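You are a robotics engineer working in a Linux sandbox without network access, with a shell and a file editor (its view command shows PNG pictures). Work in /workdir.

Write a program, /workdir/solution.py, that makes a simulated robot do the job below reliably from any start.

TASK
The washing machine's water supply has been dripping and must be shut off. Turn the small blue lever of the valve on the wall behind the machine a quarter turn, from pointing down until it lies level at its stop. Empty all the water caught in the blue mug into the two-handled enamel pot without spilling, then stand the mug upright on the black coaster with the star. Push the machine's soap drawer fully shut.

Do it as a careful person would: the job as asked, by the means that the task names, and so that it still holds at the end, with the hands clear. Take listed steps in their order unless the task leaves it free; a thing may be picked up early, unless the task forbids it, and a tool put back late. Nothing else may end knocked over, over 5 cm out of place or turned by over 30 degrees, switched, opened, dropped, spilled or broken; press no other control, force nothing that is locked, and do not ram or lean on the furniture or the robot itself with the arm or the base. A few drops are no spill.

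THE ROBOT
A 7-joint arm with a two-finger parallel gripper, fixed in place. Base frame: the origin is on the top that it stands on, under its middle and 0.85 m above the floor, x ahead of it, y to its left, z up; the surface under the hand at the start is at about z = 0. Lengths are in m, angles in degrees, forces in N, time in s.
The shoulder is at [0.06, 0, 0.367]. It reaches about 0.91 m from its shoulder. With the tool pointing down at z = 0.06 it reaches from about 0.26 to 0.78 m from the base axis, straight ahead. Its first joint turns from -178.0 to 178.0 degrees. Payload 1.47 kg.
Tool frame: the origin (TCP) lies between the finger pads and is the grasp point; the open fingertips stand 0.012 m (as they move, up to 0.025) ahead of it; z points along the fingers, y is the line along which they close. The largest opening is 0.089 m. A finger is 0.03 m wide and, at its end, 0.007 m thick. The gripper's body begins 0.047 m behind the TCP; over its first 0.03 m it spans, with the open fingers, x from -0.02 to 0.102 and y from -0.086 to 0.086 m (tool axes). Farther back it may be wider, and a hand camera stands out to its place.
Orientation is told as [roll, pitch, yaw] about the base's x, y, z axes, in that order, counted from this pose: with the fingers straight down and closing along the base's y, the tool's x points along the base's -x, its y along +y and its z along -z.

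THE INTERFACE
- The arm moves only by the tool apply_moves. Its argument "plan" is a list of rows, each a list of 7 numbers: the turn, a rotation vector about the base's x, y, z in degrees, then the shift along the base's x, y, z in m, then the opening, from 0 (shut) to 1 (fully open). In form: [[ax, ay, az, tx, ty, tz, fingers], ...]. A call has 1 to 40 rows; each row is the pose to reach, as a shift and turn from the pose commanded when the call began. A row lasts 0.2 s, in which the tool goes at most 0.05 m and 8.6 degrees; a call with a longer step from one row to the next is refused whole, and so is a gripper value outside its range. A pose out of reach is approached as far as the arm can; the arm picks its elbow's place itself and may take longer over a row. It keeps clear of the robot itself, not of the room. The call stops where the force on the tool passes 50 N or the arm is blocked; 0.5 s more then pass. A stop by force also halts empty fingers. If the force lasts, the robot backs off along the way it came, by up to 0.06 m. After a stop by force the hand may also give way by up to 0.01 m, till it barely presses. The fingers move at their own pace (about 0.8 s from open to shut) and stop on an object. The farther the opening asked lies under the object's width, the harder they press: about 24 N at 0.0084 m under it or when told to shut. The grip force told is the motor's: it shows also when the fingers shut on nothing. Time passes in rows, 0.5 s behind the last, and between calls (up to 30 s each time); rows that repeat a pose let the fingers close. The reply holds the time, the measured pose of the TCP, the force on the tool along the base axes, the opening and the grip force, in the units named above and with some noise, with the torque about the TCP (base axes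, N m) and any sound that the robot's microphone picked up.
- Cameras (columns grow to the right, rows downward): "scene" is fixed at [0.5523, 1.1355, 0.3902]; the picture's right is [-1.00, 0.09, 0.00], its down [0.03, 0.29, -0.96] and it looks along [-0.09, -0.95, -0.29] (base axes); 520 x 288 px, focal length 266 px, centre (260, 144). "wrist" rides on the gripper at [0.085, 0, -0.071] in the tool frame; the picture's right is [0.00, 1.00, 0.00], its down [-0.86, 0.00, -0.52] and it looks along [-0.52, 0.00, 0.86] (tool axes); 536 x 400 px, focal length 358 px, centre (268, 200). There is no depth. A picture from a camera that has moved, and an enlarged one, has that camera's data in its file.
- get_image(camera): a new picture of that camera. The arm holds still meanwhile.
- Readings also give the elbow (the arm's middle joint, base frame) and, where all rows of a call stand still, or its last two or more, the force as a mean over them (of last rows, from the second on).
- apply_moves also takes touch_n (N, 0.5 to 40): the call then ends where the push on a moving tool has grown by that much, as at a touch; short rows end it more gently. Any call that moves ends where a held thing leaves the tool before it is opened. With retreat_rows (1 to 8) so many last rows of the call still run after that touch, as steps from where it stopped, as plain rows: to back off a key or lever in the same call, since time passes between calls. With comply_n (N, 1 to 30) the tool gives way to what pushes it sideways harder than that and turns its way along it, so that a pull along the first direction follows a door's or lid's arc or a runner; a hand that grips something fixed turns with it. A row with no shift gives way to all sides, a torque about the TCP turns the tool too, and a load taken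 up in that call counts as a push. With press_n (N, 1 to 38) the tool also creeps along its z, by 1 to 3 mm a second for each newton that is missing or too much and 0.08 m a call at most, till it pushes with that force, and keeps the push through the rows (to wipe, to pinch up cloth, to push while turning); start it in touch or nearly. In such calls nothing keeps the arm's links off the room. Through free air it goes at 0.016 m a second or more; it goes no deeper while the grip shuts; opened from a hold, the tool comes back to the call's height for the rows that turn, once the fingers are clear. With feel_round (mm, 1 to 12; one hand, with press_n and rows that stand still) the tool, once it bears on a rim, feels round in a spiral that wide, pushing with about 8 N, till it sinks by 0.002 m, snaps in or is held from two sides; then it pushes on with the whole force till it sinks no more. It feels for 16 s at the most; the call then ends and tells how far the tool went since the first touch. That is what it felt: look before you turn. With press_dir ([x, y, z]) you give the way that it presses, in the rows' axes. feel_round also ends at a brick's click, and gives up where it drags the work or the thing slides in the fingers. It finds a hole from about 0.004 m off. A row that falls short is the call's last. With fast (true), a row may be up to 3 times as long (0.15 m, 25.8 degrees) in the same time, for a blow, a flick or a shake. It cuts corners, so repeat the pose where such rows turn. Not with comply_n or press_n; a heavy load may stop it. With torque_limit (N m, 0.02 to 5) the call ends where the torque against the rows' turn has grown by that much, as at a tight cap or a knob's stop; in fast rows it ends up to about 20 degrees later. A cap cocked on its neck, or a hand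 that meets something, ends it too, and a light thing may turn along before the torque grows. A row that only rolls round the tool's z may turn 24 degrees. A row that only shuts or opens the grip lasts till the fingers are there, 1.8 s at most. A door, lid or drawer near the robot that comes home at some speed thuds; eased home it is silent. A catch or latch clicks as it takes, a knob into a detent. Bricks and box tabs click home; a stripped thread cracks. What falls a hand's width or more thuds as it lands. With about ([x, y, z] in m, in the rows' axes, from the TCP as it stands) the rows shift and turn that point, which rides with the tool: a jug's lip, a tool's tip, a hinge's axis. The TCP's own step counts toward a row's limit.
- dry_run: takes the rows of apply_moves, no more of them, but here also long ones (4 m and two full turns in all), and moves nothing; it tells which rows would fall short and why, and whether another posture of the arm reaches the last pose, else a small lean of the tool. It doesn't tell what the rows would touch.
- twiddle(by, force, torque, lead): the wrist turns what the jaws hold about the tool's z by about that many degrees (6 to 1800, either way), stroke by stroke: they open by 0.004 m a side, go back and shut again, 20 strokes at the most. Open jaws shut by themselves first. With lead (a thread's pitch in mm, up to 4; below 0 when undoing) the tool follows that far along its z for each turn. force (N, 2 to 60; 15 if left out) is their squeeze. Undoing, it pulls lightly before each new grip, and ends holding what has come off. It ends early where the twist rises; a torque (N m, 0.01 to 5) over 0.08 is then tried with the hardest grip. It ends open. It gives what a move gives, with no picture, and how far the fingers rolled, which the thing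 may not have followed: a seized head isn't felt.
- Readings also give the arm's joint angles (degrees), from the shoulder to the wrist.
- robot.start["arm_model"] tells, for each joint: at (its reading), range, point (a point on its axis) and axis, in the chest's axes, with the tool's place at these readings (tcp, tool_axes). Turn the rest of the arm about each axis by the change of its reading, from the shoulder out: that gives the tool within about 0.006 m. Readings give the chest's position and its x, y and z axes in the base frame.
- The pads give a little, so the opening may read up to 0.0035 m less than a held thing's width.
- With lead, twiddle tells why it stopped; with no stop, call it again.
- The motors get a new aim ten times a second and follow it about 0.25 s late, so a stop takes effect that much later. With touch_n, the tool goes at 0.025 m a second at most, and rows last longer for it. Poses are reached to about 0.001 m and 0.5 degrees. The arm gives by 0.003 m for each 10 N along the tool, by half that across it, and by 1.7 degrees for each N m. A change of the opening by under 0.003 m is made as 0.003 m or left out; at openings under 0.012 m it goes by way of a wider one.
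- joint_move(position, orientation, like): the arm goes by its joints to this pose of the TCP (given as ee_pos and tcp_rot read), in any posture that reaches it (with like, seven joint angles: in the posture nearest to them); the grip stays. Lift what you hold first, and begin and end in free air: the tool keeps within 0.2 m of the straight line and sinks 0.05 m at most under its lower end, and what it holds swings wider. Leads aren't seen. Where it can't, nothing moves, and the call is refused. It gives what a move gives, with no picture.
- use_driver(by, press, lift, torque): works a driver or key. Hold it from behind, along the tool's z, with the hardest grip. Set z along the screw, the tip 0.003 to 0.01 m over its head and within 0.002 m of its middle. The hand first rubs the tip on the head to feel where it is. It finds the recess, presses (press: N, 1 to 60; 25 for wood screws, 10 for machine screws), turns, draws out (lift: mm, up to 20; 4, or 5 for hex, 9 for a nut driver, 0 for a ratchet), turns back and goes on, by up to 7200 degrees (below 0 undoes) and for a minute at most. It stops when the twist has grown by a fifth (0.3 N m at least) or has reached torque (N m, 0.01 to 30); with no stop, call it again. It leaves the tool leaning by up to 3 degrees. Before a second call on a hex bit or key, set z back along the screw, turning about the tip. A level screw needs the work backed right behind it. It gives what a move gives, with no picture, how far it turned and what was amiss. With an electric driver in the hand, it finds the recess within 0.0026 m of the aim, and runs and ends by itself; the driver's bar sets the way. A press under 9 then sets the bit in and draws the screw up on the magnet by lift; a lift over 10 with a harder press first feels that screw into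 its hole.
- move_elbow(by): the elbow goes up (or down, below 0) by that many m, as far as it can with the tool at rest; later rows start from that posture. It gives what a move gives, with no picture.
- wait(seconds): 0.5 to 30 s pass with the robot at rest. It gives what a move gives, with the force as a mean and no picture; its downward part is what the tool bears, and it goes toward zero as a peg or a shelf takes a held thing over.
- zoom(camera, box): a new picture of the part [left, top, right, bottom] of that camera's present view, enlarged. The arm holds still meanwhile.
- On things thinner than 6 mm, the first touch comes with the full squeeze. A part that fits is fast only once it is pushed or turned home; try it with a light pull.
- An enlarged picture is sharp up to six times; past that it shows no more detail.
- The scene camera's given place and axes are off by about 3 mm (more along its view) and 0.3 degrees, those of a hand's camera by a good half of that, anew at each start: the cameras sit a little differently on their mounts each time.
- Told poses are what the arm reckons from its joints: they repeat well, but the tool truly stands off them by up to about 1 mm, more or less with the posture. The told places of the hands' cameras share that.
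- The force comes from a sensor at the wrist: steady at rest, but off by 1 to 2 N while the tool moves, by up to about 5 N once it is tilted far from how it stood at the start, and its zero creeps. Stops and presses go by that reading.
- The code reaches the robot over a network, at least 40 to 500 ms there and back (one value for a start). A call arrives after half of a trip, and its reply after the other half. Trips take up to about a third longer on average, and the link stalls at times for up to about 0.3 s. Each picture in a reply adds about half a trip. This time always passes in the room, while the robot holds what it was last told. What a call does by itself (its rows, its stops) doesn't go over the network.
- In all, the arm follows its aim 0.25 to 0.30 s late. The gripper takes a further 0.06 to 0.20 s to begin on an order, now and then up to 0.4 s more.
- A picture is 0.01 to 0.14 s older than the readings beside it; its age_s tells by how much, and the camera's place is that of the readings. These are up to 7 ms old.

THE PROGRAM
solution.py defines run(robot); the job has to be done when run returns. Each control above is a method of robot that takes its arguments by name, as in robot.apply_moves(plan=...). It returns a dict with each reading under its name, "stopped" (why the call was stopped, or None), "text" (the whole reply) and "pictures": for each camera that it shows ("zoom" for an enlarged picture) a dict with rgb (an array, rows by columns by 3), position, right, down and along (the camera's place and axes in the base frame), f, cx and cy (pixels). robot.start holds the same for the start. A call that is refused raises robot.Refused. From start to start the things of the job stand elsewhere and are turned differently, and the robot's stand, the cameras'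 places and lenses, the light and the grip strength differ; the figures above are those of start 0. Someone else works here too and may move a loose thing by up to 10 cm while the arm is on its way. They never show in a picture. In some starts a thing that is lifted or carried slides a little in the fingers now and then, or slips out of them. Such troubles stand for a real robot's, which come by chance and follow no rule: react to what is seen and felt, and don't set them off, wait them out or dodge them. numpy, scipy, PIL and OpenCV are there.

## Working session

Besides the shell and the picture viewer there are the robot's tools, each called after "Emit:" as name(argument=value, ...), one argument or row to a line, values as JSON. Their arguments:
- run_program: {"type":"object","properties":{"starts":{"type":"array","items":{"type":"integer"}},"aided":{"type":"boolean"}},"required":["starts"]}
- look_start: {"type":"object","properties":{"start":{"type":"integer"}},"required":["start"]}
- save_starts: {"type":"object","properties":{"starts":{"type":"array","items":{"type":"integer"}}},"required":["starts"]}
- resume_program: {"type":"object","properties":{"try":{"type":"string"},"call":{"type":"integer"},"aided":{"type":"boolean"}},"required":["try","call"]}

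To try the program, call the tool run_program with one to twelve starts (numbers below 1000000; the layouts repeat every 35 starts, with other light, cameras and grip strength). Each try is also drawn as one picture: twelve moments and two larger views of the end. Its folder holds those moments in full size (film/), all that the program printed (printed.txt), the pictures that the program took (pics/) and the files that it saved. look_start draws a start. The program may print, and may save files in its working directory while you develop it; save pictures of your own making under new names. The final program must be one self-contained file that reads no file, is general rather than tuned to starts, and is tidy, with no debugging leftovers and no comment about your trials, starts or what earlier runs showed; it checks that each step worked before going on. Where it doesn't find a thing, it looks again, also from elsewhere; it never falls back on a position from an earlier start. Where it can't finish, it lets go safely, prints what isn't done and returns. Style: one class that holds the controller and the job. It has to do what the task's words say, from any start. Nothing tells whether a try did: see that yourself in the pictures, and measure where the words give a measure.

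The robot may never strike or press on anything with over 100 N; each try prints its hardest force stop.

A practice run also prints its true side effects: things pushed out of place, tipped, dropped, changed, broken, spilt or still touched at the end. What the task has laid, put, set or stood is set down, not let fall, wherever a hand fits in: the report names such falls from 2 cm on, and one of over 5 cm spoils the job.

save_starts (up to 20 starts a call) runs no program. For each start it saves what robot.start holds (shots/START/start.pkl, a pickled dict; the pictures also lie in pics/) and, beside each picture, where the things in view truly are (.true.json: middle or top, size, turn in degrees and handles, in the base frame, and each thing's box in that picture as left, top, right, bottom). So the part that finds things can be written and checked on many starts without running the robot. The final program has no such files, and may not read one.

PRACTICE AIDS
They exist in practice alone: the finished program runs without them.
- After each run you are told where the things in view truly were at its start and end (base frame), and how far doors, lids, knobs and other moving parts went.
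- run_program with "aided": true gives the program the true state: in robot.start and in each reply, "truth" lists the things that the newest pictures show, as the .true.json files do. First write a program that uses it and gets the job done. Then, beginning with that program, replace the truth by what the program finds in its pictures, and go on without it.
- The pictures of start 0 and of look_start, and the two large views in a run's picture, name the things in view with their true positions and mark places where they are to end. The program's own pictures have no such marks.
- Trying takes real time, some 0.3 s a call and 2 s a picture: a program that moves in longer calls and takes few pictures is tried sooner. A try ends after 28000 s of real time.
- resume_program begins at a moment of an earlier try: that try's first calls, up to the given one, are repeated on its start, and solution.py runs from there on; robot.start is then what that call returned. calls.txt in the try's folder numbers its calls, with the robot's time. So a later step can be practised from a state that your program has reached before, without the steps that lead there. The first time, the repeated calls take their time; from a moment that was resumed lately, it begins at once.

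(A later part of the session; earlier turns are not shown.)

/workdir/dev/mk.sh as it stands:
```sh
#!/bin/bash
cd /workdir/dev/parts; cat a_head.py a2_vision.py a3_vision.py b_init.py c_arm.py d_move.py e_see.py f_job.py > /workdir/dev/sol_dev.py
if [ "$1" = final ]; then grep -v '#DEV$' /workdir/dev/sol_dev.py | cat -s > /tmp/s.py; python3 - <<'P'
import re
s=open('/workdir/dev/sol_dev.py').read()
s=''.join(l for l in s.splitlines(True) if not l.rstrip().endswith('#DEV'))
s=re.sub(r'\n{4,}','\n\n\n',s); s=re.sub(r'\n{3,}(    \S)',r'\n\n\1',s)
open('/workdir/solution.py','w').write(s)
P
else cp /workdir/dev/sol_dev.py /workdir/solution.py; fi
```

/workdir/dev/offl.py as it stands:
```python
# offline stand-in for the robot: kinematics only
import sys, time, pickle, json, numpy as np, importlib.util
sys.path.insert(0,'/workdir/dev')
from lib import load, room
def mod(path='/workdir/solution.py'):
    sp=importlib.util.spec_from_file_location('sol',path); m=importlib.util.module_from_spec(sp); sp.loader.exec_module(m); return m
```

```bash
cd /workdir && cat dev/parts/f_job.py
```

```text
    # ------------------------------------------------------------------ the valve

    def see_lever(self, picture):
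        found = None if picture is None else find_lever(picture, self.room, self.lever, self.pivot)
        if found is not None:
            self.pivot, self.lever = found
        self.log("lever", len(self.shots) - 1, None if found is None else (self.pivot.round(4), round(np.degrees(self.lever), 1)))  #DEV
        return found is not None

    def locate_lever(self):
        along, out = self.room[:3, 0], self.room[:3, 1]
        for x, z in [(0.05, 0.25), (0.2, 0.25), (-0.15, 0.25), (0.05, 0.15), (0.05, 0.35), (0.3, 0.2)]:
            if self.pivot is None:
                wall = (self.room @ (x, -TOP_DEPTH / 2, z, 1))[:3]
                self.see_lever(self.look_at(wall, out - 0.4 * along + 0.15 * Z, 0.42))
            if self.pivot is not None:
                middle = (lever_frame(self.room, self.pivot, self.lever) @ (0, 0, -0.025, 1))[:3]
                if self.see_lever(self.look_at(middle, out - 0.3 * along + 0.2 * Z, 0.23, 0.25)):
                    return
        self.pivot, self.lever = None, 0.0
        raise RuntimeError("the valve's lever is not to be seen")

    def lever_pose(self, angle, lean, back=0.0):
        """The shut hand with its fingers' edge against the lever at this angle, or `back` from there."""
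        frame = lever_frame(self.room, self.pivot, angle)
        ahead, out, inward = frame[:3, :3].T
        along = -np.sin(lean)[..., None] * inward - np.cos(lean)[..., None] * out
        tip = self.pivot - 0.045 * inward - (LEVER_WIDTH / 2 + 0.015) * ahead - 0.014 * out
        return aimed(tip - (0.025 + back) * along, along, ahead)

    def push_lever(self):
        """Push the lever round with the shut fingers till it goes no farther."""
        self.set_grip(0.0)
        gap, end = np.radians(10), np.radians(90)
        lean = np.radians(self.rng.uniform(0, 25, 900))
        ready = self.lever_pose(self.lever - gap, lean, 0.07)
        q, score = self.clear_postures(ready)
        arc = [self.lever_pose(a, lean) for a in np.linspace(self.lever - gap, end + 1.5 * gap, 14)]
        path = between(ready, arc[0], 2) + arc + [self.lever_pose(end - gap, lean, 0.07)]
        _, score = self.rehearse(q, score, path, SHUT_HAND[:len(PALM)], ignore=("valve", "hose"))
        best = self.go_to_best(q, score)
        if best is None:
            raise RuntimeError("the arm finds no clear way to the valve")
        lean = lean[best]
        self.see_lever(self.picture())
        told = got = self.lever - gap
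        free = self.force()
        self.glide([self.lever_pose(told, lean, 0.07)], speed=0.04)
        moving = self.glide([self.lever_pose(told, lean)], speed=0.04, touch_n=8)
        while moving and told < end + 3 * gap:
            step = max(0.75 * (end - got), np.radians(3))
            moving = self.glide([self.lever_pose(told + s, lean) for s in np.linspace(0, step, 9)[1:]], 0.02, 15)
            push, before, told = np.linalg.norm(self.force() - free), got, told + step
            x, _, z = self.to_room(self.tool[:3, 3] - (LEVER_WIDTH / 2 + 0.015) * -self.tool[:3, 0]
                                   + 0.018 * self.tool[:3, 2]) - self.to_room(self.pivot)
            got = np.arctan2(x, -z)
            self.log("told %.1f got %.1f push %.1f" % (np.degrees(told), np.degrees(got), push), (self.aim - self.tool)[:3, 3] @ self.tool[:3, :3])  #DEV
            if push > 42 or (got > end - gap and got - before < 0.3 * step):
                break
        self.lever = min(got, end)
        self.glide([self.lever_pose(a, lean) for a in np.linspace(got, got - 1.2 * gap, 3)], 0.03, 20)
        self.glide([self.aim @ pose(shift=-0.07 * Z)], speed=0.04, touch_n=10)
        self.see_lever(self.picture())

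    def shut_valve(self):
        self.locate_lever()
        if self.lever < LEVEL:
            self.push_lever()
            self.locate_lever()
        if self.lever < LEVEL:
            raise RuntimeError("the lever does not lie level")

    # ------------------------------------------------------------------ planning with the mug

    @staticmethod
    def grasp(pitch):
        """The tool's pose in the mug's frame, the fingers pointing along x and down by `pitch`."""
        along = np.cos(pitch)[..., None] * X - np.sin(pitch)[..., None] * Z
        return aimed((MUG_H - 0.024) * Z - 0.004 * along, along, Z)

    @staticmethod
    def mug_spheres(hold, handle):
        """The held mug as spheres in the tool frame."""
        body = np.concatenate([circle(0.029, 0.01, 8), circle(0.029, MUG_H - 0.01, 8), [MUG_H / 2 * Z]])
        ear = carried(pose(Z * np.asarray(handle)[..., None]), np.array([(0.06, 0, 0.068), (0.06, 0, 0.042)]))
        points = np.concatenate([np.broadcast_to(body, ear.shape[:-2] + body.shape), ear], -2)
        radii = np.broadcast_to(np.array([0.013] * 16 + [0.04, 0.02, 0.02])[:, None], points.shape[:-1] + (1,))
        return np.concatenate([carried(np.linalg.inv(hold), points), radii], -1)

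    def held_frame(self):
        return self.tool @ np.linalg.inv(self.hold)

    def as_held(self, count):
        """The present state, `count` times over: posture, margin, the mug's frame, the hold, the handle's angle."""
        return (np.tile(self.q, (count, 1)), np.full(count, AMPLE), np.tile(self.held_frame(), (count, 1, 1)),
                np.tile(self.hold, (count, 1, 1)), np.full(count, self.handle))

    def try_carry(self, q, score, start, hold, handle, goal, draws):
        """Rehearse carrying the mug upright from `start` to `goal`: aside, up, across in a bow, down and in.

        Five numbers from 0 to 1 shape each way. Gives the last postures, the margins, the ways and their costs."""
        asides = [0.25 * np.maximum(draws[:, k, None] - 0.6, 0) * heading(2 * np.pi * draws[:, k + 1]) for k in (0, 2)]
        a, b = start[:, :3, 3] + asides[0], goal[:, :3, 3] + asides[1]
        bow = 0.25 * draws[:, 4, None] ** 3 * unit((a + b) * (1, 1, 0))
        first, turn = yaw_of(start), wrap(yaw_of(goal) - yaw_of(start))
        across = [pose(Z * (first + turn * part)[:, None],
                       (a + (b - a) * part + bow * np.sin(np.pi * part)) * (1, 1, 0) + CARRY_HEIGHT * Z)
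                  for part in np.linspace(0, 1, 11)]
        out, down = pose(Z * first[:, None], a), pose(Z * (first + turn)[:, None], b)
        way = (between(start, out, 2) + between(out, across[0], 3) + across[1:]
               + between(across[-1], down, 3) + between(down, goal, 2))
        load, path = self.mug_spheres(hold, handle), [frame @ hold for frame in way]
        q, score = self.rehearse(q, score, path[:4], OPEN_HAND, load, ("top", "mug"))
        q, score = self.rehearse(q, score, path[4:], OPEN_HAND, load, ("mug",))
        detours = sum(np.linalg.norm(v, axis=1) for v in asides + [bow])
        return q, score, np.stack(way, 1), 0.02 * detours + 0.001 * np.abs(turn)

    def pour_way(self, hold, handle, draws, tilts):
        """Mug frames that tip it over one point of its rim, with that point over the pot and all else above it.

        Three numbers from 0 to 1 give that point, the mug's heading and how far the heading swings meanwhile."""
        side = np.radians(20 + 100 * np.abs(draws[..., 0] - 0.5)) * np.where(draws[..., 0] < 0.5, -1, 1)
        pot = self.foot["pot"]
        yaw, swing = np.arctan2(pot[1], pot[0]) + 4 * (draws[..., 1] - 0.5), np.sign(side) * (3.2 * draws[..., 2] - 0.2)
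        lip = MUG_R * heading(side) + MUG_H * Z
        parts = np.concatenate([np.broadcast_to(OPEN_HAND, side.shape + OPEN_HAND.shape),
                                self.mug_spheres(hold, handle)], -2)
        points = carried(hold, parts[..., :3]) - lip[..., None, :]
        way = []
        for tilt in tilts:
            turned = yaw + swing * tilt / FULL_TILT
            frame = pose(Z * turned[..., None]) @ pose(heading(side + np.pi / 2) * tilt)
            lowest = (carried(frame, points)[..., 2] - parts[..., 3]).min(-1)
            over = pot - 0.015 * heading(turned + side) + (POT_H + 0.022 - lowest)[..., None] * Z
            frame[..., :3, 3] = over - carried(frame, lip[..., None, :])[..., 0, :]
            way.append(frame)
        return way, np.abs(wrap(side - handle)) > np.radians(35)

    def try_pour(self, q, score, frame, hold, handle, draws):
        """Rehearse carrying the mug to the pot and tipping it there, as eight numbers from 0 to 1 say."""
        pour, free_lip = self.pour_way(hold, handle, draws, np.linspace(0, FULL_TILT, 13))
        q, score, way, cost = self.try_carry(q, np.where(free_lip, score, -1), frame, hold, handle, pour[0], draws[:, 3:])
        _, score = self.rehearse(q, score, [f @ hold for f in pour], OPEN_HAND, self.mug_spheres(hold, handle),
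                                 ("pot", "mug"))
        fall = (pour[9] @ (0, 0, MUG_H, 1))[:, 2] - POT_H
        return score, way, cost + 0.03 * fall

    def try_standing(self, q, score, goal, hold, handle):
        """Rehearse lowering the mug to `goal` and drawing the hand back from it."""
        q, score = self.rehearse(q, score, [goal @ hold], OPEN_HAND, self.mug_spheres(hold, handle), ("top", "mug"))
        return self.rehearse(q, score, between(goal @ hold, goal @ hold @ pose(shift=-STAND_OFF * Z), 2),
                             OPEN_HAND, ignore=("mug",))[1]

    def standings(self, place, count):
        """Random ways for the mug to stand at a place: the frames just above it and on it."""
        goals = pose(Z * self.rng.uniform(-np.pi, np.pi, (count, 1)), place)
        return pose(shift=0.03 * Z) @ goals, goals

    def branch(self, score, count):
        """Indices of `count` plans to go on from, the better ones more often."""
        weight = np.where(score > LEAST, np.minimum(score, 0.03) ** 3, 0)
        return self.rng.choice(len(score), count, p=weight / weight.sum()) if weight.any() else np.zeros(0, int)

    def try_grasps(self, count=2500):
        """Random grasps from which the rest of the job with the mug can be done: one row for each, of the
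        posture to begin in, the pitch, the heading, the way of pouring, the margin and the cost."""
        pitch, yaw = np.radians(self.rng.uniform(20, 62, count)), self.rng.uniform(-np.pi, np.pi, count)
        handle = wrap(self.yaw["mug"] - yaw)
        away, steep = np.degrees(np.abs(handle)), np.degrees(pitch)
        fits = (away < 50) | ((away > 155) & (steep > 48)) | ((away > 135) & (steep > 55))
        pitch, yaw, handle = pitch[fits], yaw[fits], handle[fits]
        hold, frame = self.grasp(pitch), pose(Z * yaw[:, None], self.foot["mug"])
        ready = frame @ hold @ pose(shift=-STAND_OFF * Z)
        first, score = self.clear_postures(ready)
        q, score = self.rehearse(first, score, between(ready, frame @ hold, 2), OPEN_HAND, ignore=("mug",))
        self.log("grasps", (score > LEAST).sum(), score.max())  #DEV
        i = self.branch(score, count)
        score, cost, draws = score[i], np.zeros(len(i)), self.rng.random((len(i), 8))
        if len(i) and not self.emptied:
            score, _, cost = self.try_pour(q[i], score, pose(shift=0.012 * Z) @ frame[i], hold[i], handle[i], draws)
            self.log("pours", (score > LEAST).sum(), score.max())  #DEV
            j = self.branch(score, count // 2)
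            i, score, cost, draws = i[j], score[j], cost[j], draws[j]
        if len(i):
            above, goal = self.standings(self.foot["coaster"] + COASTER_H * Z, len(i))
            q, ease = self.postures(above @ hold[i])
            score = self.try_standing(q, np.minimum(score, ease), goal, hold[i], handle[i])
            self.log("places", (score > LEAST).sum(), score.max())  #DEV
        return np.column_stack([first[i], pitch[i], yaw[i], draws, score, cost + 0.005 * pitch[i]])

    def bring_mug(self, goals, cost=0.0, then=lambda q, score: score):
        """Carry the mug to the best of these frames; gives its index, or None. `then` rehearses what is to follow.

        Only the empty mug may travel by the joints, where it can't be carried upright."""
        for by_joints in [False, False] + [True] * 2 * self.emptied:
            if by_joints:
                q, score = self.clear_postures(goals @ self.hold)
                best = self.go_to_best(q, then(q, score), cost)
                if best is not None:
                    return best
                continue
            q, score, ways, detour = self.try_carry(*self.as_held(len(goals)), goals, self.rng.random((len(goals), 5)))
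            score = then(q, score)
            best = np.argmax(np.where(score > LEAST, score - cost - detour, -1))
            self.log("carry", (score > LEAST).sum(), score[best])  #DEV
            if score[best] > LEAST:
                self.carry(ways[best])
                return best
        return None

    # ------------------------------------------------------------------ handling the mug

    def carry(self, way, **pace):
        if not self.glide([frame @ self.hold for frame in way], **pace):
            raise RuntimeError("the arm was stopped while it carried the mug")

    def check_grip(self):
        if self.hold is not None and self.state["opening"] < 2 * MUG_R - 0.007:
            self.let_go()
            raise RuntimeError("the mug has slipped out of the fingers")

    def let_go(self):
        """Open the fingers and draw them back from the mug."""
        frame = self.held_frame()
        self.foot["mug"] = np.minimum(frame[:3, 3], (np.inf, np.inf, COASTER_H))
        self.yaw["mug"], self.hold = yaw_of(frame) + self.handle, None
        self.set_grip(1.0)
        self.glide([self.aim @ pose(shift=-STAND_OFF * Z)], speed=0.05)

    def measure_hold(self):
        """See how the mug lies in the fingers now; gives the height of its water or floor, if that shows."""
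        for _ in range(2):
            frame, level = fit_held_mug(self.picture(past_mug=False), self.held_frame())
            if frame is not None:
                change = np.linalg.inv(self.held_frame()) @ frame  #DEV
                self.log("hold", len(self.shots) - 1, change[:3, 3], np.degrees(turn_between(np.eye(4), change)).round(1), level, self.state["opening"])  #DEV
                self.hold = np.linalg.inv(frame) @ self.tool
                return level
        raise RuntimeError("the mug is not to be seen in the fingers")

    def pick_up(self):
        self.set_grip(1.0)
        for name in ("coaster", "pot", "mug"):
            self.locate(name)
        plans = self.try_grasps()
        for _ in range(12):
            if (plans[:, -2] > 0.018).sum() < 5:
                plans = np.concatenate([plans, self.try_grasps()])
        best = self.go_to_best(plans[:, :7], plans[:, -2], plans[:, -1]) if len(plans) else None
        if best is None:
            raise RuntimeError("the arm finds no way to take the mug")
        pitch, yaw, self.pour_draws = plans[best, 7], plans[best, 8], plans[best, 9:17]
        self.log("pitch", np.degrees(pitch).round(), "handle", np.degrees(wrap(self.yaw["mug"] - yaw)).round())  #DEV
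        planned, planned_yaw = dict(self.foot), self.yaw["mug"]
        if ("mug" not in self.notice(self.picture(), "mug")
                or any(np.linalg.norm(self.foot[name] - planned[name]) > 0.014 for name in ("mug", "pot"))
                or abs(wrap(self.yaw["mug"] - planned_yaw)) > 0.25):
            raise RuntimeError("the mug or the pot was moved")
        hold, frame = self.grasp(pitch), pose(Z * yaw, self.foot["mug"])
        ready = frame @ hold @ pose(shift=-STAND_OFF * Z)
        if self.glide([ready, frame @ hold], speed=0.04, touch_n=6):
            seen, _ = fit_held_mug(self.picture(past_mug=False), frame)
            self.log("between", None if seen is None else (np.linalg.inv(frame) @ seen @ (0, 0, MUG_H, 1))[:3] - MUG_H * Z)  #DEV
            if seen is not None and np.linalg.norm((seen - frame) @ (0, 0, MUG_H, 1)) < 0.008:
                self.set_grip(0.7)
                self.log("gripped", self.state["opening"], self.state["finger_force"])  #DEV
                if abs(self.state["opening"] - 2 * MUG_R) < 0.003:
                    self.hold, self.handle = hold, wrap(self.yaw["mug"] - yaw)
                    self.taken_from = self.foot.pop("mug")
                    self.carry([pose(shift=0.012 * Z) @ frame], speed=0.03)
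                    self.measure_hold()
                    return
                self.set_grip(1.0)
        self.glide([ready], speed=0.05)
        raise RuntimeError("the fingers did not get round the mug")

    def set_down(self, place):
        """Stand the mug at a place, feeling for the support, and let go of it."""
        above, goals = self.standings(place, 1200)
        _, _, _, hold, handle = self.as_held(len(goals))
        best = self.bring_mug(above, then=lambda q, score: self.try_standing(q, score, goals, hold, handle))
        if best is None:
            raise RuntimeError("the arm finds no way to set the mug down")
        self.measure_hold()
        self.carry([above[best], pose(shift=0.008 * Z) @ goals[best]], speed=0.03)
        self.measure_hold()
        self.carry([pose(shift=0.005 * Z) @ goals[best]], speed=0.02)
        hanging = self.force()[2]
        for height in np.arange(0.0035, -0.017, -0.0015):
            self.carry([pose(shift=height * Z) @ goals[best]], speed=0.01)
            borne = self.force()[2] - hanging
            self.log("down %.4f %.1f" % (height, borne))  #DEV
            if borne > 3:
                self.let_go()
                return
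        self.carry([above[best]], speed=0.03)
        raise RuntimeError("nothing bears the mug")

    def go_over_pot(self):
        """Carry the mug to where it can be tipped; gives the mug frames of the pour."""
        best = None
        for _ in range(10):
            draws = self.rng.random((1200, 8))
            draws[:500] = np.clip(self.pour_draws + self.rng.normal(size=(500, 8)) * np.linspace(0, 0.15, 500)[:, None], 0, 1)
            score, ways, cost = self.try_pour(*self.as_held(len(draws)), draws)
            i = np.argmax(np.where(score > LEAST, score - cost, -1))
            if score[i] > LEAST and (best is None or score[i] > best[0]):
                best, self.pour_draws = (score[i], ways[i]), draws[i]
            if best is not None and best[0] > 0.016:
                break
        if best is None:
            self.set_down(self.taken_from)
            raise RuntimeError("the arm can't tip the mug over the pot with this hold")
        self.log("pour plan", best[0], self.pour_draws.round(2))  #DEV
        self.carry(best[1])

    def pour(self):
        """Tip the mug over the pot, once the pot is seen to be under it, and bring it upright again."""
        for _ in range(4):
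            self.go_over_pot()
            planned = self.foot["pot"]
            self.measure_hold()
            seen = "pot" in self.notice(self.picture())
            if not seen:
                self.locate("pot")
            elif np.linalg.norm(self.foot["pot"] - planned) < 0.02:
                break
        else:
            raise RuntimeError("the pot is not to be seen under the mug")
        way, _ = self.pour_way(self.hold, np.array(self.handle), self.pour_draws, np.linspace(0, FULL_TILT, 24))
        path = [frame @ self.hold for frame in way]
        if self.glide(path, spin=12):
            self.take(self.robot.wait(seconds=2.5))
        tilts = [np.linalg.norm(turn_between(self.tool, knot)) for knot in path]
        self.glide(path[np.argmin(tilts)::-1], spin=28)

    def empty_mug(self):
        if self.hold is None:
            self.pick_up()
        self.pour()
        level = self.measure_hold()
        if level is not None and level > MUG_FLOOR + 0.005:
            raise RuntimeError("there is still water in the mug")
        self.emptied = True

    def mug_is_on_coaster(self):
        """Look at the mug from above, and from the side at the coaster's edge under it."""
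        self.locate("mug")
        foot = self.foot["mug"]
        for _ in range(3):
            side = Z + 1.1 * unit(self.room[:3, 1] * 0.7 - unit(foot) * 0.5 + heading(self.rng.uniform(-np.pi, np.pi)))
            picture = self.look_at(foot + 0.02 * Z, side, 0.27, 0.3)
            if picture is not None:
                if "coaster" in self.notice(picture) and np.linalg.norm(self.foot["coaster"] - foot) > COASTER_R:
                    return False
                found = find_coaster(develop(picture, [mug_outline(pose(shift=self.foot["mug"]))]), self.room, foot)
                self.log("under", len(self.shots) - 1, found, foot)  #DEV
                if found is not None:
                    self.foot["coaster"] = found
                    return np.linalg.norm((found - self.foot["mug"])[:2]) < 0.011
        self.locate("coaster")
        return False

    def stand_mug(self):
        if self.hold is None:
            if self.mug_is_on_coaster():
                return
            self.pick_up()
        self.locate("coaster")
        self.set_down(self.foot["coaster"] + COASTER_H * Z)
        if not self.mug_is_on_coaster():
            raise RuntimeError("the mug does not stand on the middle of the coaster")

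    # ------------------------------------------------------------------ the drawer

    def see_open_drawer(self, places):
        """Look down along the machine's front at these places along the wall, till the open drawer shows."""
        for x in places:
            picture = self.look_at((self.room @ (x, TOP_DEPTH / 2 + 0.06, -PANEL_DROP, 1))[:3],
                                   Z + 0.1 * self.room[:3, 1] - 0.2 * self.room[:3, 0], 0.38)
            found = None if picture is None else find_drawer(picture, self.room)
            self.log("drawer", len(self.shots) - 1, None if found is None else self.to_room(found))  #DEV
            if found is not None:
                self.drawer = found
                return True
        return False

    def shut_drawer(self):
        along, out = self.room[:3, 0], self.room[:3, 1]
        if self.drawer is None and not self.see_open_drawer([0.15, -0.15, 0.0, 0.2, -0.2, 0.1]):
            raise RuntimeError("the soap drawer is not to be seen")
        self.set_grip(0.0)
        count, travel = 2000, self.to_room(self.drawer)[1] - TOP_DEPTH / 2
        slant = self.rng.uniform((0.7, 0), 1.3, (count, 2))
        pointing = unit(-Z - slant[:, :1] * out + slant[:, 1:] * along)
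        tips = self.drawer - 0.03 * Z + self.rng.uniform(-0.04, 0.02, (count, 1)) * along
        touch = aimed(tips - 0.025 * pointing, pointing, out + 0.3 * self.rng.normal(size=(count, 3)))
        corners = carried(touch, np.array([(x, y, 0.025) for x in (-0.015, 0.015) for y in (-0.007, 0.007)]))
        touch[:, :3, 3] -= ((corners - self.drawer) @ out).min(1)[:, None] * out
        start, home = pose(shift=0.03 * out) @ touch, pose(shift=-travel * out) @ touch
        ready = pose(shift=0.08 * Z) @ start
        q, score = self.clear_postures(ready)
        _, score = self.rehearse(q, score, between(ready, start, 2) + between(start, home, 4),
                                 SHUT_HAND[SHUT_HAND[:, 2] < -0.04], ignore=("drawer",))
        best = self.go_to_best(q, score, 0.02 * pointing @ out)
        if best is None:
            raise RuntimeError("the arm finds no clear way to the soap drawer")
        self.clicked, push, short = False, 0.0, np.inf
        if self.glide([start[best]], touch_n=8):
            free = self.force()
            for depth in np.r_[-0.012, np.arange(-0.006, 0.045, 0.003)]:
                moving = self.glide([pose(shift=-depth * out) @ home[best]], speed=0.03)
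                push, short = (self.force() - free) @ out, (self.tool - home[best])[:3, 3] @ out
                self.log("push %.3f %.1f N short %.4f" % (depth, push, short), self.clicked)  #DEV
                if not moving or push > (12 if self.clicked else 38):
                    break
        away = pose(shift=0.03 * out) @ self.tool
        self.glide([away, pose(shift=0.08 * Z) @ away], speed=0.06)
        self.set_grip(1.0)
        if self.see_open_drawer([self.to_room(self.drawer)[0]]) or push < 12 or short > 0.012:
            raise RuntimeError("the soap drawer is not fully shut")

    # ------------------------------------------------------------------ the job

    def review(self):
        """See that the mug and the lever are still as they were left, and end with the hand clear."""
        self.stand_mug()
        self.shut_valve()

    def give_up(self):
        """Stand a held mug back where it was, or else on the nearest free place."""
        places = grid(self.room, TOP_WIDTH / 2 - 0.08, TOP_DEPTH / 2 - 0.08, 0.07).reshape(-1, 3)
        things = [self.foot[name] for name in ("pot", "coaster")]
        free = [p for p in places if all(np.linalg.norm(p - foot) > 0.16 for foot in things)]
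        for place in [self.taken_from] + sorted(free, key=lambda p: np.linalg.norm(p - self.tool[:3, 3])):
            if self.hold is not None:
                with contextlib.suppress(RuntimeError, self.robot.Refused):
                    self.set_down(place)

    def run(self):
        steps = {"find the washing machine": self.survey, "shut the valve": self.shut_valve,
                 "empty the mug into the pot": self.empty_mug, "stand the mug on the coaster": self.stand_mug,
                 "shut the soap drawer": self.shut_drawer, "see that all still holds": self.review}
        for done, step in enumerate(steps.values()):
            for _ in range(5):
                try:
                    step()
                    break
                except (RuntimeError, self.robot.Refused) as error:
                    trouble = error
                    self.log("TROUBLE", repr(error)); print("!", error)  #DEV
            else:
                if self.hold is not None:
                    self.give_up()
                print(f"Not done: {'; '.join(list(steps)[done:])}. Reason: {trouble}.")
                return
        print("Done.")


def run(robot):
    LaundryJob(robot).run()
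```

```bash
cd /workdir && cat dev/parts/a2_vision.py dev/parts/a3_vision.py
```

```text
# ---------------------------------------------------------------------- finding things in pictures

def project(picture, points):
    """Where points lie in the picture (column, row); far outside it for those behind the camera."""
    seen = (points - picture["position"]) @ np.array([picture["right"], picture["down"], picture["along"]]).T
    depth = np.where(seen[..., 2:] > 0.01, seen[..., 2:], 1e-6)
    return seen[..., :2] / depth * picture["f"] + (picture["cx"] - 0.5, picture["cy"] - 0.5)


def rays(picture, pixels):
    offset = (pixels - (picture["cx"] - 0.5, picture["cy"] - 0.5)) / picture["f"]
    return unit(picture["along"] + offset @ np.array([picture["right"], picture["down"]]))


def read(picture, layer, pixels):
    """A layer of the picture at these pixels; not a number where it shows nothing of the room."""
    where = np.clip(pixels, -9, 9999).astype(np.float32).reshape(-1, pixels.shape[-2], 2)
    values = cv2.remap(picture[layer], where, None, cv2.INTER_LINEAR, borderValue=(np.nan,) * 4)
    return values.reshape(pixels.shape[:-1])


def probe(picture, layer, points):
    return read(picture, layer, project(picture, points))


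def develop(picture, hidden=()):
    """Add the layers that things are found in. `hidden` lists point sets whose outlines are blanked."""
    blank = np.zeros(picture["rgb"].shape[:2], np.uint8)
    for points in hidden:
        cv2.fillConvexPoly(blank, cv2.convexHull(project(picture, points).round().astype(np.int32)), 1)
    colour = np.log(cv2.GaussianBlur(picture["rgb"].astype(np.float32), (0, 0), 0.7) + 15)
    light, blue = colour.mean(2), colour[..., 2] - colour[..., 0]
    blue -= np.median(blue[light >= np.percentile(light, 65)])
    layers = {"light": light, "blue": blue, "glaze": blue - 0.5 * light}
    return {**picture, **{name: np.where(blank, np.nan, layer) for name, layer in layers.items()}}


def grid(frame, half_x, half_y, pitch):
    """Points that cover the xy plane of a frame, indexed by x, then y."""
    x, y = (np.arange(-round(half / pitch), round(half / pitch) + 1) * pitch for half in (half_x, half_y))
    return frame[:3, 3] + x[:, None, None] * frame[:3, 0] + y[None, :, None] * frame[:3, 1]


def peaks(score, count, apart):
    """The indices of the highest local maxima."""
    found = np.argwhere((score == ndimage.maximum_filter(score, apart)) & (score > 0))
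    return [tuple(i) for i in found[np.argsort(-score[tuple(found.T)])[:count]]]


def wall_heading(pictures):
    """The direction that the room's level edges share, up to quarter turns."""
    angles, votes = np.radians(np.arange(0, 90, 0.1)), 0
    for picture in pictures:
        found = cv2.createLineSegmentDetector().detect(cv2.cvtColor(picture["rgb"], cv2.COLOR_RGB2GRAY))[0]
        if found is not None:
            ends = found.reshape(-1, 2, 2)
            length = np.linalg.norm(ends[:, 1] - ends[:, 0], axis=1)
            normals = unit(np.cross(*np.swapaxes(rays(picture, ends), 0, 1)))
            weight = np.maximum(length - 12, 0) * np.hypot(normals[:, 0], normals[:, 1])
            miss = wrap(4 * (np.arctan2(normals[:, 1], normals[:, 0]) - angles[:, None])) / 4
            votes = votes + np.exp(-0.5 * (miss / np.radians(1.0)) ** 2) @ weight
    return angles[np.argmax(votes)]


def edge_along(picture, points, direction):
    """How clearly (0 to 1) the picture has an edge at these points that runs in this direction."""
    pixels = project(picture, points)
    ahead = unit(project(picture, points + 0.002 * direction) - pixels + 1e-9)
    slopes = [np.hypot(*(read(picture, layer, pixels + step) - read(picture, layer, pixels - step)
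                         for layer in ("light", "blue"))) for step in (1.2 * ahead[..., ::-1] * (1, -1), 1.2 * ahead)]
    return np.clip((slopes[0] - slopes[1]) / 0.1, 0, 1)


def find_top(pictures, eye, near=None):
    """The pose of the washing machine's top, a bright, plain rectangle of its size beside the robot; or None.

    Its y axis points out of the wall, to the side where the robot and the fixed camera at `eye` stand."""
    pitch, best = 0.004, (0.6, None)
    first = wall_heading(pictures)
    for yaw in first + np.array([0, np.pi / 2]):
        frame = pose(Z * yaw)
        points = grid(frame, 1.1, 0.8, pitch)
        weights = [np.linalg.norm(points - p["position"], axis=-1) ** -1.5 for p in pictures]

        def merged(maps, unseen):
            total = sum(np.where(np.isnan(m), 0, w) for m, w in zip(maps, weights))
            return (sum(np.nan_to_num(m) * w for m, w in zip(maps, weights)) + 0.05 * unseen) / (total + 0.05)

        size = round(TOP_WIDTH / pitch), round(TOP_DEPTH / pitch)
        score = 0
        for axis in (0, 1):
            edges = merged([edge_along(p, points, frame[:3, axis]) for p in pictures], 0.15)
            lines = ndimage.uniform_filter1d(ndimage.gaussian_filter1d(edges, 1.0, 1 - axis), size[axis], axis)
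            score = score + sum(np.sqrt(np.abs(np.roll(lines, s * size[1 - axis] // 2, 1 - axis))) for s in (-1, 1)) / 4
            score = score - ndimage.uniform_filter(edges, np.subtract(size, 12))
        bright = [np.clip((probe(p, "light", points) - np.nanpercentile(p["light"], 90)) / 0.5 + 1, 0, 1) for p in pictures]
        score = score + 0.5 * ndimage.uniform_filter(merged(bright, 0.4), size)
        beside, before = np.abs(points @ frame[:3, 0]), np.abs(points @ frame[:3, 1])
        score[(beside < TOP_WIDTH / 2) | (beside > 0.8) | (before > TOP_DEPTH / 2 + 0.05)] = 0
        if near is not None:
            score[np.linalg.norm(points - near, axis=-1) > 0.06] = 0
        i = np.unravel_index(score.argmax(), score.shape)
        if score[i] > best[0]:
            best = score[i], pose(Z * (yaw + np.pi * ((eye / 2 - points[i]) @ frame[:3, 1] < 0)), points[i])
    return best[1]


def fingers(tool, opening):
    """The corners of both fingers, with their knuckles."""
    tip = 0.027 - 0.013 * (opening / FULL_OPENING) ** 2
    corners = [(x, opening / 2 + y, z) for x in (-0.017, 0.017)
               for y, z in ((-0.002, tip), (0.011, tip), (0.03, -0.035), (-0.002, -0.035))]
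    return [carried(tool, np.array(corners) * (1, side, 1)) for side in (-1, 1)]


def fit_loops(picture, loops, start, reaches, stiffness, slack=1.2):
    """Fit closed outlines to edges. `loops(values)` lists them as (layer, sign of its outward step, points).

    Gives the values, and for each outline how many of its points were in view and how many lie on an edge."""
    values = start = np.array(start, float)
    for reach in reaches:
        traced = []
        for layer, sign, points in loops(values):
            pixels = project(picture, points)
            normals = unit(np.roll(pixels, 1, 0) - np.roll(pixels, -1, 0) + 1e-9)[:, ::-1] * (1, -1)
            normals *= np.sign((normals * (pixels - pixels.mean(0))).sum())
            steps = np.arange(-reach - 1.5, reach + 1.6, 0.25)
            profile = sign * read(picture, layer, pixels[:, None] + steps[:, None] * normals[:, None])
            rise, steps = profile[:, 12:] - profile[:, :-12], steps[6:-6]
            shown = np.isfinite(rise[:, len(steps) // 2])
            best = np.nan_to_num(rise * (1 - 0.4 * (steps / reach) ** 2)).argmax(1)
            clear = shown & (rise[np.arange(len(best)), best] > 0.05)
            traced.append((pixels + steps[best, None] * normals, normals, clear, shown))

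        def misses(values):
            return [((project(picture, points) - found) * normals).sum(1)[clear]
                    for (found, normals, clear, _), (_, _, points) in zip(traced, loops(values))]

        values = optimize.least_squares(lambda v: np.concatenate(misses(v) + [(v - start) * stiffness]), values,
                                        loss="cauchy", f_scale=max(reach / 6, 0.6), x_scale="jac", max_nfev=30).x
    return values, [(t[3].sum(), (np.abs(miss) < slack).sum()) for t, miss in zip(traced, misses(values))]


def ring_places(picture, layer, radius, height, room):
    """The likeliest places on the top for a level ring across which the layer rises outward."""
    pitch = 0.0015
    size = round(radius / pitch) + 1
    points = grid(pose(shift=height * Z) @ room, TOP_WIDTH / 2 + size * pitch, TOP_DEPTH / 2 + size * pitch, pitch)
    slopes = np.nan_to_num(np.gradient(probe(picture, layer, points)))
    slopes /= np.hypot(*slopes) + 0.03
    score = 0
    for x, y, _ in circle(1, count=40):
        fits = cv2.dilate(np.maximum(float(x) * slopes[0] + float(y) * slopes[1], 0) ** 4, np.ones((2, 2)))
        score = score + np.roll(fits, (-round(x * radius / pitch), -round(y * radius / pitch)), (0, 1))
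    inner = (slice(size, -size),) * 2
    return [points[inner][i] for i in peaks(score[inner], 5, 15)]


def fit_ring(picture, layer, radius, centre, reach=0.008):
    """Fit a level ring at the height of `centre`; gives its middle, its share in view and that share's fit."""
    scale = picture["f"] / np.linalg.norm(centre - picture["position"])
    values, [(shown, hits)] = fit_loops(picture, lambda v: [(layer, 1, v + circle(radius))], centre,
                                        (max(reach * scale, 4), 5, 3), (1, 1, 300), max(1.2, 0.01 * radius * scale))
    sight = values - picture["position"]
    level = values + sight * (centre[2] - values[2]) / sight[2]
    fits = abs(values[2] - centre[2]) < 0.004 + 0.03 * np.linalg.norm(sight)
    return level, shown / 90, fits * hits / max(shown, 1)


def typical(picture, layer, points, percent=50):
    values = probe(picture, layer, points)
    values = values[np.isfinite(values)]
    return np.percentile(values, percent) if len(values) else np.nan


def find_vessel(picture, room, radius, height, near=None):
    """The foot of the blue vessel, pale inside, that has this rim; or None.

    Less of the rim has to show where the vessel is expected, at `near`."""
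    places = [(place, 0.3) for place in ring_places(picture, "glaze", radius, height, room)]
    best = (0, None)
    for place, enough in places + ([] if near is None else [(near * (1, 1, 0) + height * Z, 0.12)]):
        rim, shown, hits = fit_ring(picture, "glaze", radius, place)
        wall = np.concatenate([rim + circle(radius + 0.001, -depth) for depth in (0, 0.003, 0.02)])
        contrast = typical(picture, "blue", wall, 90) - np.fmax(typical(picture, "blue", rim + circle(0.8 * radius)), 0)
        print("   ", rim, "%.2f %.2f %.2f" % (shown, hits, contrast)) if VERBOSE else 0  #DEV
        if shown > enough and hits > 0.8 - 0.25 * shown and contrast > 0.04 and np.linalg.norm(rim - place) < 0.015:
            best = max(best, (shown * hits, rim - height * Z), key=lambda found: found[0])
    return best[1]


def find_coaster(picture, room, under=None):
    """The foot of the black coaster with the pale star; or None. The star is hidden `under` a thing at that place."""
    best = (0, None)
    if under is None:
        places = ring_places(picture, "light", COASTER_R, COASTER_H, room)
    else:
        places = under * (1, 1, 0) + np.concatenate([circle(0, COASTER_H, 1), circle(0.015, COASTER_H, 6)])
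    for place in places:
        face, shown, hits = fit_ring(picture, "light", COASTER_R, place)
        border = typical(picture, "light", face + circle(0.93 * COASTER_R))
        dark = typical(picture, "light", face + circle(1.3 * COASTER_R)) - border
        star = typical(picture, "light", face + circle(0.25 * COASTER_R)) - border
        print("   ", face, "%.2f %.2f %.2f %.2f" % (shown, hits, dark, star)) if VERBOSE else 0  #DEV
        if hits > 0.5 and dark > 0.4 and (shown > 0.5 and star > 0.3 if under is None else shown > 0.3):
            best = max(best, (shown * hits, face - COASTER_H * Z), key=lambda found: found[0])
    return best[1]


def mug_outline(frame):
    return carried(frame, np.concatenate([circle(MUG_R + 0.001, height, 24) for height in (0, MUG_H)]))


def best_turn(picture, foot, layer, sign, points, aside):
    """The turn about `foot` at which the points stand out most from both their neighbours, and by how much."""
    angles = np.radians(np.arange(-180, 180, 2.0))
    frames = pose(Z * angles[:, None], foot)
    on, left, right = (sign * probe(picture, layer, carried(frames, points + s * aside)) for s in (0, 1, -1))
    score = np.nan_to_num(np.clip(on - np.maximum(left, right), 0, 0.5)).mean(1)
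    score = ndimage.gaussian_filter1d(score, 1.5, mode="wrap")
    return angles[score.argmax()], score.max()


def find_mug_handle(picture, foot):
    yaw, contrast = best_turn(picture, foot, "blue", 1, MUG_EAR[:4], 0.014 * Y)
    print("   mug handle %.2f" % contrast) if VERBOSE else 0  #DEV
    return yaw if contrast > 0.12 else None


def find_pot_handles(picture, foot):
    bars = np.array([(x, y, POT_H - 0.012) for x in (-POT_EAR, POT_EAR) for y in np.linspace(-0.02, 0.02, 7)])
    yaw, contrast = best_turn(picture, foot, "light", -1, bars, 0.011 * X)
    print("   pot handle %.2f" % contrast) if VERBOSE else 0  #DEV
    return yaw if contrast > 0.15 else None


def fit_held_mug(picture, frame):
    """The mug's pose near `frame`, from its rim and the ring of its floor or water, and that ring's height."""
    def moved(values):
        return frame @ pose([*values[3:5], 0], values[:3] + MUG_H * Z) @ pose(shift=-MUG_H * Z)

    def rings(values):
        sizes = [(1, MUG_RIM, MUG_H)] + [(-1, MUG_BORE, level) for level in values[5:]]
        return [("glaze", sign, carried(moved(values), circle(radius, height))) for sign, radius, height in sizes]

    for shift in [np.zeros(3)] + [s * axis for s in (0.012, -0.012, 0.024, -0.024) for axis in (X, Z)]:
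        rim, [(shown, hits)] = fit_loops(picture, rings, [*shift, 0, 0], (45, 15, 5), (10, 10, 10, 100, 20))
        if hits > max(0.8 * shown, 35):
            break
    else:
        return None, None
    fits = [fit_loops(picture, rings, [*rim, level], (25, 10, 5, 3), (10, 10, 10, 5, 5, 5))
            for level in np.arange(MUG_FLOOR, MUG_H - 0.02, 0.018)]
    good = [values for values, (lip, inner) in fits
            if lip[1] > 0.85 * hits and inner[1] > max(0.4 * inner[0], 20) and values[5] < MUG_H - 0.012]
    print("   ", [(round(v[5], 3), int(a[1]), int(b[1]), int(b[0])) for v, (a, b) in fits]) if VERBOSE else 0  #DEV
    values = max(good, key=lambda v: v[5], default=None)
    return (moved(rim), None) if values is None else (moved(values), values[5])


def lever_frame(room, pivot, angle):
    """The lever's pose: it hangs along -z at the angle 0 and turns clockwise, as seen from the room."""
    return pose(shift=pivot - room[:3, 3]) @ room @ pose(-angle * Y)


def find_lever(picture, room, angle=0.0, near=None):
    """The pivot and the angle of the small blue lever on the wall; or None."""
    core = np.array([(x, y, z) for x in (LEVER_ROUND - LEVER_WIDTH / 2, LEVER_WIDTH / 2 - LEVER_ROUND)
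                     for y in (LEVER_ROUND - LEVER_THICKNESS, -LEVER_ROUND)
                     for z in (LEVER_ROUND - LEVER_REACH, LEVER_HEEL - LEVER_ROUND)])
    sides = circle(1, count=24)[:, :2].T
    out, wall = room[:3, 1], room[:3, 3] - TOP_DEPTH / 2 * room[:3, 1]
    blue = np.nan_to_num(picture["blue"])
    blobs, _ = ndimage.label(blue > 0.22)
    best = (1, None)
    for index, box in enumerate(ndimage.find_objects(blobs), 1):
        inside = blobs[box] == index
        inside &= blue[box] > np.percentile(blue[box][inside], 70) / 2
        pixels = np.argwhere(inside)[:, ::-1] + (box[1].start, box[0].start)
        sight = rays(picture, pixels.mean(0))
        distance = (wall + 0.025 * out - picture["position"]) @ out / (sight @ out)
        middle, scale = picture["position"] + distance * sight, picture["f"] / distance
        if (len(pixels) < 8 or distance < 0 or not 0.25 < len(pixels) / scale ** 2 / (LEVER_REACH * LEVER_WIDTH) < 4
                or middle[2] < MUG_H / 2 or abs((middle - wall) @ room[:3, 0]) > TOP_WIDTH):
            continue
        extent = (pixels @ sides).max(0) + 0.2
        guess = middle - carried(lever_frame(room, np.zeros(3), angle), core).mean(0) if near is None else near

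        def misses(values):
            corners = carried(lever_frame(room, values[:3], values[3]), core)
            bulge = LEVER_ROUND * picture["f"] / ((corners - picture["position"]) @ picture["along"])
            return np.r_[(project(picture, corners) @ sides + bulge[:, None]).max(0) - extent,
                         (values[:3] - guess) @ out * 100]

        fit = optimize.least_squares(misses, [*guess, angle], loss="soft_l1", x_scale=[1, 1, 1, 20])
        error = np.abs(fit.fun[:-1]).mean() / (0.7 + 0.0012 * scale)
        print("   ", fit.x, "%.2f" % error, len(pixels)) if VERBOSE else 0  #DEV
        if error < best[0] and np.linalg.norm(fit.x[:3] - guess) < 0.04 and (near is not None or abs(fit.x[3]) < 0.4):
            best = error, (fit.x[:3], fit.x[3])
    return best[1]


def find_drawer(picture, room):
    """The middle of the upper edge of the open soap drawer's face, by the edges of its panel and walls; or None."""
    pitch = 0.001
    points = grid(room @ pose(shift=(0, TOP_DEPTH / 2 + 0.1, -PANEL_DROP)), TOP_WIDTH / 2 + 0.03, 0.16, pitch)
    across, along = (cv2.dilate(np.nan_to_num(edge_along(picture, points, room[:3, axis])), np.ones((3, 3)))
                     for axis in (0, 1))

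    def line(edges, x, y, width, length):
        mean = cv2.blur(edges, (max(round(length / pitch), 1), max(round(width / pitch), 1)))
        return np.roll(mean, (-round(x / pitch), -round(y / pitch)), (0, 1))

    parts = [line(across, s * 0.08, 0, 0.04, 0) for s in (-1, 1)]
    parts += [line(along, x, -PANEL_THICKNESS - 0.025, 0, 0.024) - line(along, x, -PANEL_THICKNESS / 2, 0, 0.012)
              for x in DRAWER_WALLS]
    score = np.mean(parts, 0)
    score[:130], score[-130:], score[:, :90] = 0, 0, 0
    i = np.unravel_index(score.argmax(), score.shape)
    print("    drawer %.2f" % score[i], (points[i] - room[:3, 3]) @ room[:3, :3], np.array([p[i] for p in parts]).round(1)) if VERBOSE else 0  #DEV
    return points[i] if score[i] > 0.7 else None


VERBOSE = False  #DEV
```

```bash
cd /workdir && cat dev/fake.py; cat dev/shots.py; ls; ls dev; dev/mk.sh
```

```text
# kinematic stand-in for the robot and its eyes, to try the planning offline
from offl import *
import os, re, traceback
from scipy.spatial.transform import Rotation
class Fake:
    class Refused(Exception): pass
    def __init__(s,m,st,jig=0):
        d,T=load(st%40); s.m=m; s.T=T; s.start=d; s.state={k:v for k,v in d.items() if k!='pictures'}
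        s.q=np.radians(d['joint angles']); o,R=room(T); s.room=m.aimed(o-0.13*R[:,0]+0.252*R[:,1],m.Z,R[:,0])
        s.yaw={'mug':np.radians(T['mug']['yaw']),'pot':np.radians(T['enamel dye pot']['yaw'])}
        s.foot={'mug':(np.array(T['mug']['centre'])-0.019*m.heading(s.yaw['mug']))*[1,1,0],'pot':np.array(T['enamel dye pot']['centre'])*[1,1,0]}
        if 'powdered coaster' in T: s.foot['coaster']=np.array(T['powdered coaster']['centre'])*[1,1,0]
        rng=np.random.default_rng(st); rad={'mug':0.06,'pot':0.125,'coaster':0.05}
        if jig:
            for _ in range(1000):
                n=rng.choice(list(s.foot)); p=s.foot[n]+rng.uniform(0.05,0.1)*m.heading(np.array(rng.uniform(0,7))); r=(p-s.room[:3,3])@s.room[:3,:3]
                if abs(r[0])<0.3-rad[n]*0.8 and abs(r[1])<0.275-rad[n]*0.8 and all(np.linalg.norm(p-f)>rad[n]+rad[k] for k,f in s.foot.items() if k!=n) and m.box_distance(p+0.05*m.Z,(-0.145,-0.135,0),(0.14,0.217,0.1))>rad[n]+0.02: s.foot[n]=p; break
        s.pivot=np.array(T['washer stop valve lever']['pivot'])+0.006*R[:,1]; s.lever=0; s.open=0.089; s.hold=None; s.drawer=True; s.calls=0; s.pics=0; s.jh=0
    def tool(s): return s.j.tool_of(s.q)
    def reply(s):
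        t=s.tool(); s.calls+=1; f=np.zeros(3)
        if s.hold is not None and (t@np.linalg.inv(s.hold))[2,3]<0.007: f[2]=5
        r=(t[:3,3]-s.room[:3,3])@s.room[:3,:3]
        if s.open<0.01 and r[2]<0 and r[1]<0.285: f=s.room[:3,1]*40; s.drawer=False
        if s.open<0.01 and np.linalg.norm(t[:3,3]-s.pivot)<0.07 and t[2,3]>s.pivot[2]-0.022: s.lever=np.pi/2; f[2]=45
        return dict(s.state,**{'joint angles':np.degrees(s.q).tolist(),'ee_pos':t[:3,3].tolist(),'tcp_rot':Rotation.from_matrix(t[:3,:3]@s.m.TOOL_AT_REST).as_euler('xyz',degrees=True).tolist(),'stopped':None,'opening':s.open,'wrist_force':f})
    def apply_moves(s,plan,**k):
        m=s.m; t=s.tool(); last=np.zeros(6); assert len(plan)<=40
        for r in plan:
            r=np.array(r); assert np.linalg.norm(r[3:6]-last[3:])<0.05 and np.linalg.norm(r[:3]-last[:3])<8.6; last=r[:6]
            g=m.pose(np.radians(r[:3]))@t; g[:3,3]=t[:3,3]+r[3:6]; s.q,e=s.j.solve(s.q,g,4)
        s.open=0.078 if r[6]==0.7 else r[6]*0.089
        if r[6]==0.7 and s.hold is None:
            s.hold=np.linalg.inv(m.pose(m.Z*s.yaw['mug'],s.foot['mug']))@s.tool()
        if r[6]==1 and s.hold is not None:
            F=s.tool()@np.linalg.inv(s.hold); s.foot['mug']=F[:3,3]; s.yaw['mug']=m.yaw_of(F); s.hold=None
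        return s.reply()
    def joint_move(s,position,orientation,like): s.q=np.radians(like); s.jh+=s.hold is not None; return s.reply()
    def wait(s,seconds): return s.reply()
    def get_image(s,camera):
        c=s.tool()@s.m.CAMERA_IN_TOOL; s.pics+=1
        return dict(pictures={camera:dict(position=c[:3,3],right=c[:3,0],down=c[:3,1],along=c[:3,2],f=358,cx=268,cy=200)})
    def patch(s):
        m=s.m
        def vis(p,pts):
            u=m.project(p,pts); ok=(u>0).all(-1)&(u<(536,400)).all(-1)&~((u[:,1]>250)&(abs(u[:,0]-268)>120))
            if s.hold is not None: ok&=np.hypot(u[:,0]-268,u[:,1]-285)>160
            return ok.mean()
        m.develop=lambda p,h=():p; m.find_top=lambda *a:s.room
        def vessel(p,room,r,h,near=None):
            n='pot' if r>0.05 else 'mug'
            return s.foot[n]*[1,1,0] if vis(p,s.foot[n]+m.circle(r,h))>(0.12 if near is not None else 0.4) else None
        m.find_vessel=vessel
        m.find_coaster=lambda p,room,under=None: s.foot['coaster'] if vis(p,s.foot['coaster']+m.circle(0.048))>0.6 and (under is not None)==(s.hold is None and np.linalg.norm(s.foot['mug']-s.foot['coaster'])<0.02) else None
        m.find_mug_handle=lambda p,f:s.yaw['mug']; m.find_pot_handles=lambda p,f:s.yaw['pot']
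        m.fit_held_mug=lambda p,f:(f,None)
        m.find_lever=lambda p,*a:(s.pivot,s.lever) if vis(p,s.pivot+m.circle(0.02))>0.9 else None
        m.find_drawer=lambda p,r:(s.room@(0.186,0.375,-0.025,1))[:3] if s.drawer else None
if __name__=='__main__':
    import io,contextlib
    for st in map(int,sys.argv[1:]):
        m=mod('/workdir/dev/sol_dev.py'); f=Fake(m,st,st>=40); m.LaundryJob.note_truth=lambda *a:None; j=m.LaundryJob(f); f.j=j; L=[]; f.patch()
        j.log=lambda *a: L.append(a)
        t=time.time(); o=io.StringIO()
        if 'coaster' not in f.foot: print(st,'no coaster'); continue
        with contextlib.redirect_stdout(o):
            try: j.run()
            except Exception as e: print(traceback.format_exc())
        g=lambda k:[a[1:] for a in L if a[0]==k]
        print(st,o.getvalue().strip().replace('\n',' '),'%.0fs c%d p%d jh%d'%(time.time()-t,f.calls,f.pics,f.jh),'G',g('grasps')[0][0] if g('grasps') else 0,'P',[int(a[0]) for a in g('pours')],'S',[int(a[0]) for a in g('places')],'pitch',[(int(a[0]),int(a[2])) for a in g('pitch')],'pour',['%.3f'%a[0] for a in g('pour plan')],'carry',' '.join('%d:%.3f'%a for a in g('carry')),'noway',len(g('no way')),flush=True)
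        if os.environ.get('V'):
            for a in L: print(*a)
import pickle,sys,glob,json,numpy as np
from PIL import Image, ImageDraw
def shots(run):
    run=glob.glob(f'/workdir/runs/{run}*')[0] if not run.startswith('/') else run
    S=pickle.load(open(run+'/shots.pkl','rb')); fs=sorted(glob.glob(run+'/pics/*.png'))
    out=[]
    for s,f in zip(S,fs):
        assert s['cam'] in f,(s['cam'],f)
        s['file']=f; out.append(s)
    return out
def rgb(s):
    s['pic']['rgb']=np.array(Image.open(s['file']).convert('RGB')); return s['pic']
if __name__=='__main__':
    S=shots(sys.argv[1]); cols=int(sys.argv[2]); w=int(sys.argv[3]); tags=sys.argv[4:]
    S=[(i,s) for i,s in enumerate(S) if not tags or any(s['tag'].startswith(t) or t==str(i) for t in tags)]
    h=w*400//536; W=Image.new('RGB',(w*cols,h*((len(S)+cols-1)//cols)))
    for k,(i,s) in enumerate(S):
        im=Image.open(s['file']).convert('RGB'); im=im.resize((w,im.height*w//im.width),Image.LANCZOS)
        ImageDraw.Draw(im).text((3,3),f"{i} {s['tag']}",fill=(255,0,0)); W.paste(im,((k%cols)*w,(k//cols)*h))
    W.save('/workdir/dev/m.png')
dev
pics
runs
shots
solution.py
start0
armfit.py
core0.py
fake.py
kin.py
lib.py
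m.png
m1.png
mk.sh
mont.py
offl.py
old
parts
rim1.py
sc0.png
sc1.png
sc2.png
sc3.png
shots.py
sol_dev.py
t1.py
t1run.py
t_cal.py
t_dr.py
t_h.py
t_hold.py
t_lev.py
t_pp.py
t_ring.py
t_top.py
t_v.py
tab.py
tab2.py
tri.py
vis.py
wire.py
wr0.png
wr1.png
wr2.png
wr3.png
```

Emit:
run_program(
  starts=[0],
  aided=true,
)

```text
start 0: the program ran to its end; ended at 274 s after 128 calls; force stops 0; side effects: none; picture: runs/010_start0/film.png
truly, at the start (base frame, m): washer stop valve lever middle [0.758, 0.134, 0.226], turned to 0.0 degrees (shut 0.0, open 90.0); mug middle [0.327, 0.213, 0.048], turned 104.0 degrees; enamel dye pot middle [0.652, 0.251, 0.05], turned -38.0 degrees; powdered coaster middle [0.535, 0.061, 0.004], turned -45.0 degrees; washing machine soap drawer middle [0.412, 0.558, -0.08], slid to 0.1 (shut 0.0, open 0.2); laundry detergent middle [0.559, 0.021, 0.692], turned -135.0 degrees
truly, at the end (base frame, m): washer stop valve lever middle [0.775, 0.151, 0.25], turned to 90.0 degrees (shut 0.0, open 90.0); mug middle [0.54, 0.079, 0.056], turned 70.0 degrees; enamel dye pot middle [0.652, 0.251, 0.05], turned -38.0 degrees; powdered coaster middle [0.535, 0.061, 0.004], turned -45.0 degrees; washing machine soap drawer middle [0.482, 0.487, -0.08], slid to 0.0 (shut 0.0, open 0.2); powdered coaster middle [0.487, -0.077, 0.004], turned -45.0 degrees; laundry detergent middle [0.728, 0.191, 0.692], turned -135.0 degrees; laundry detergent middle [0.559, 0.021, 0.692], turned -135.0 degrees
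truly, parts that move: washer stop valve lever turns from 0 (shut) to 90 (open) degrees: 0 at the start, 0 to 90 on the way, 90 at the end; washing machine soap drawer slides from 0 (shut) to 200 (open) mm: 100 at the start, -0 to 100 on the way, 0 at the end; washing machine program dial turns from 0 (shut) to 315 (open) degrees: -0 at the start, -0 to -0 on the way, -0 at the end; tumble dryer water tank slides from 0 (shut) to 200 (open) mm: 0 at the start, 0 to 0 on the way, 0 at the end; washing machine door turns from 0 (shut) to 130 (open) degrees: 0 at the start, 0 to 0 on the way, 0 at the end
Done.
```

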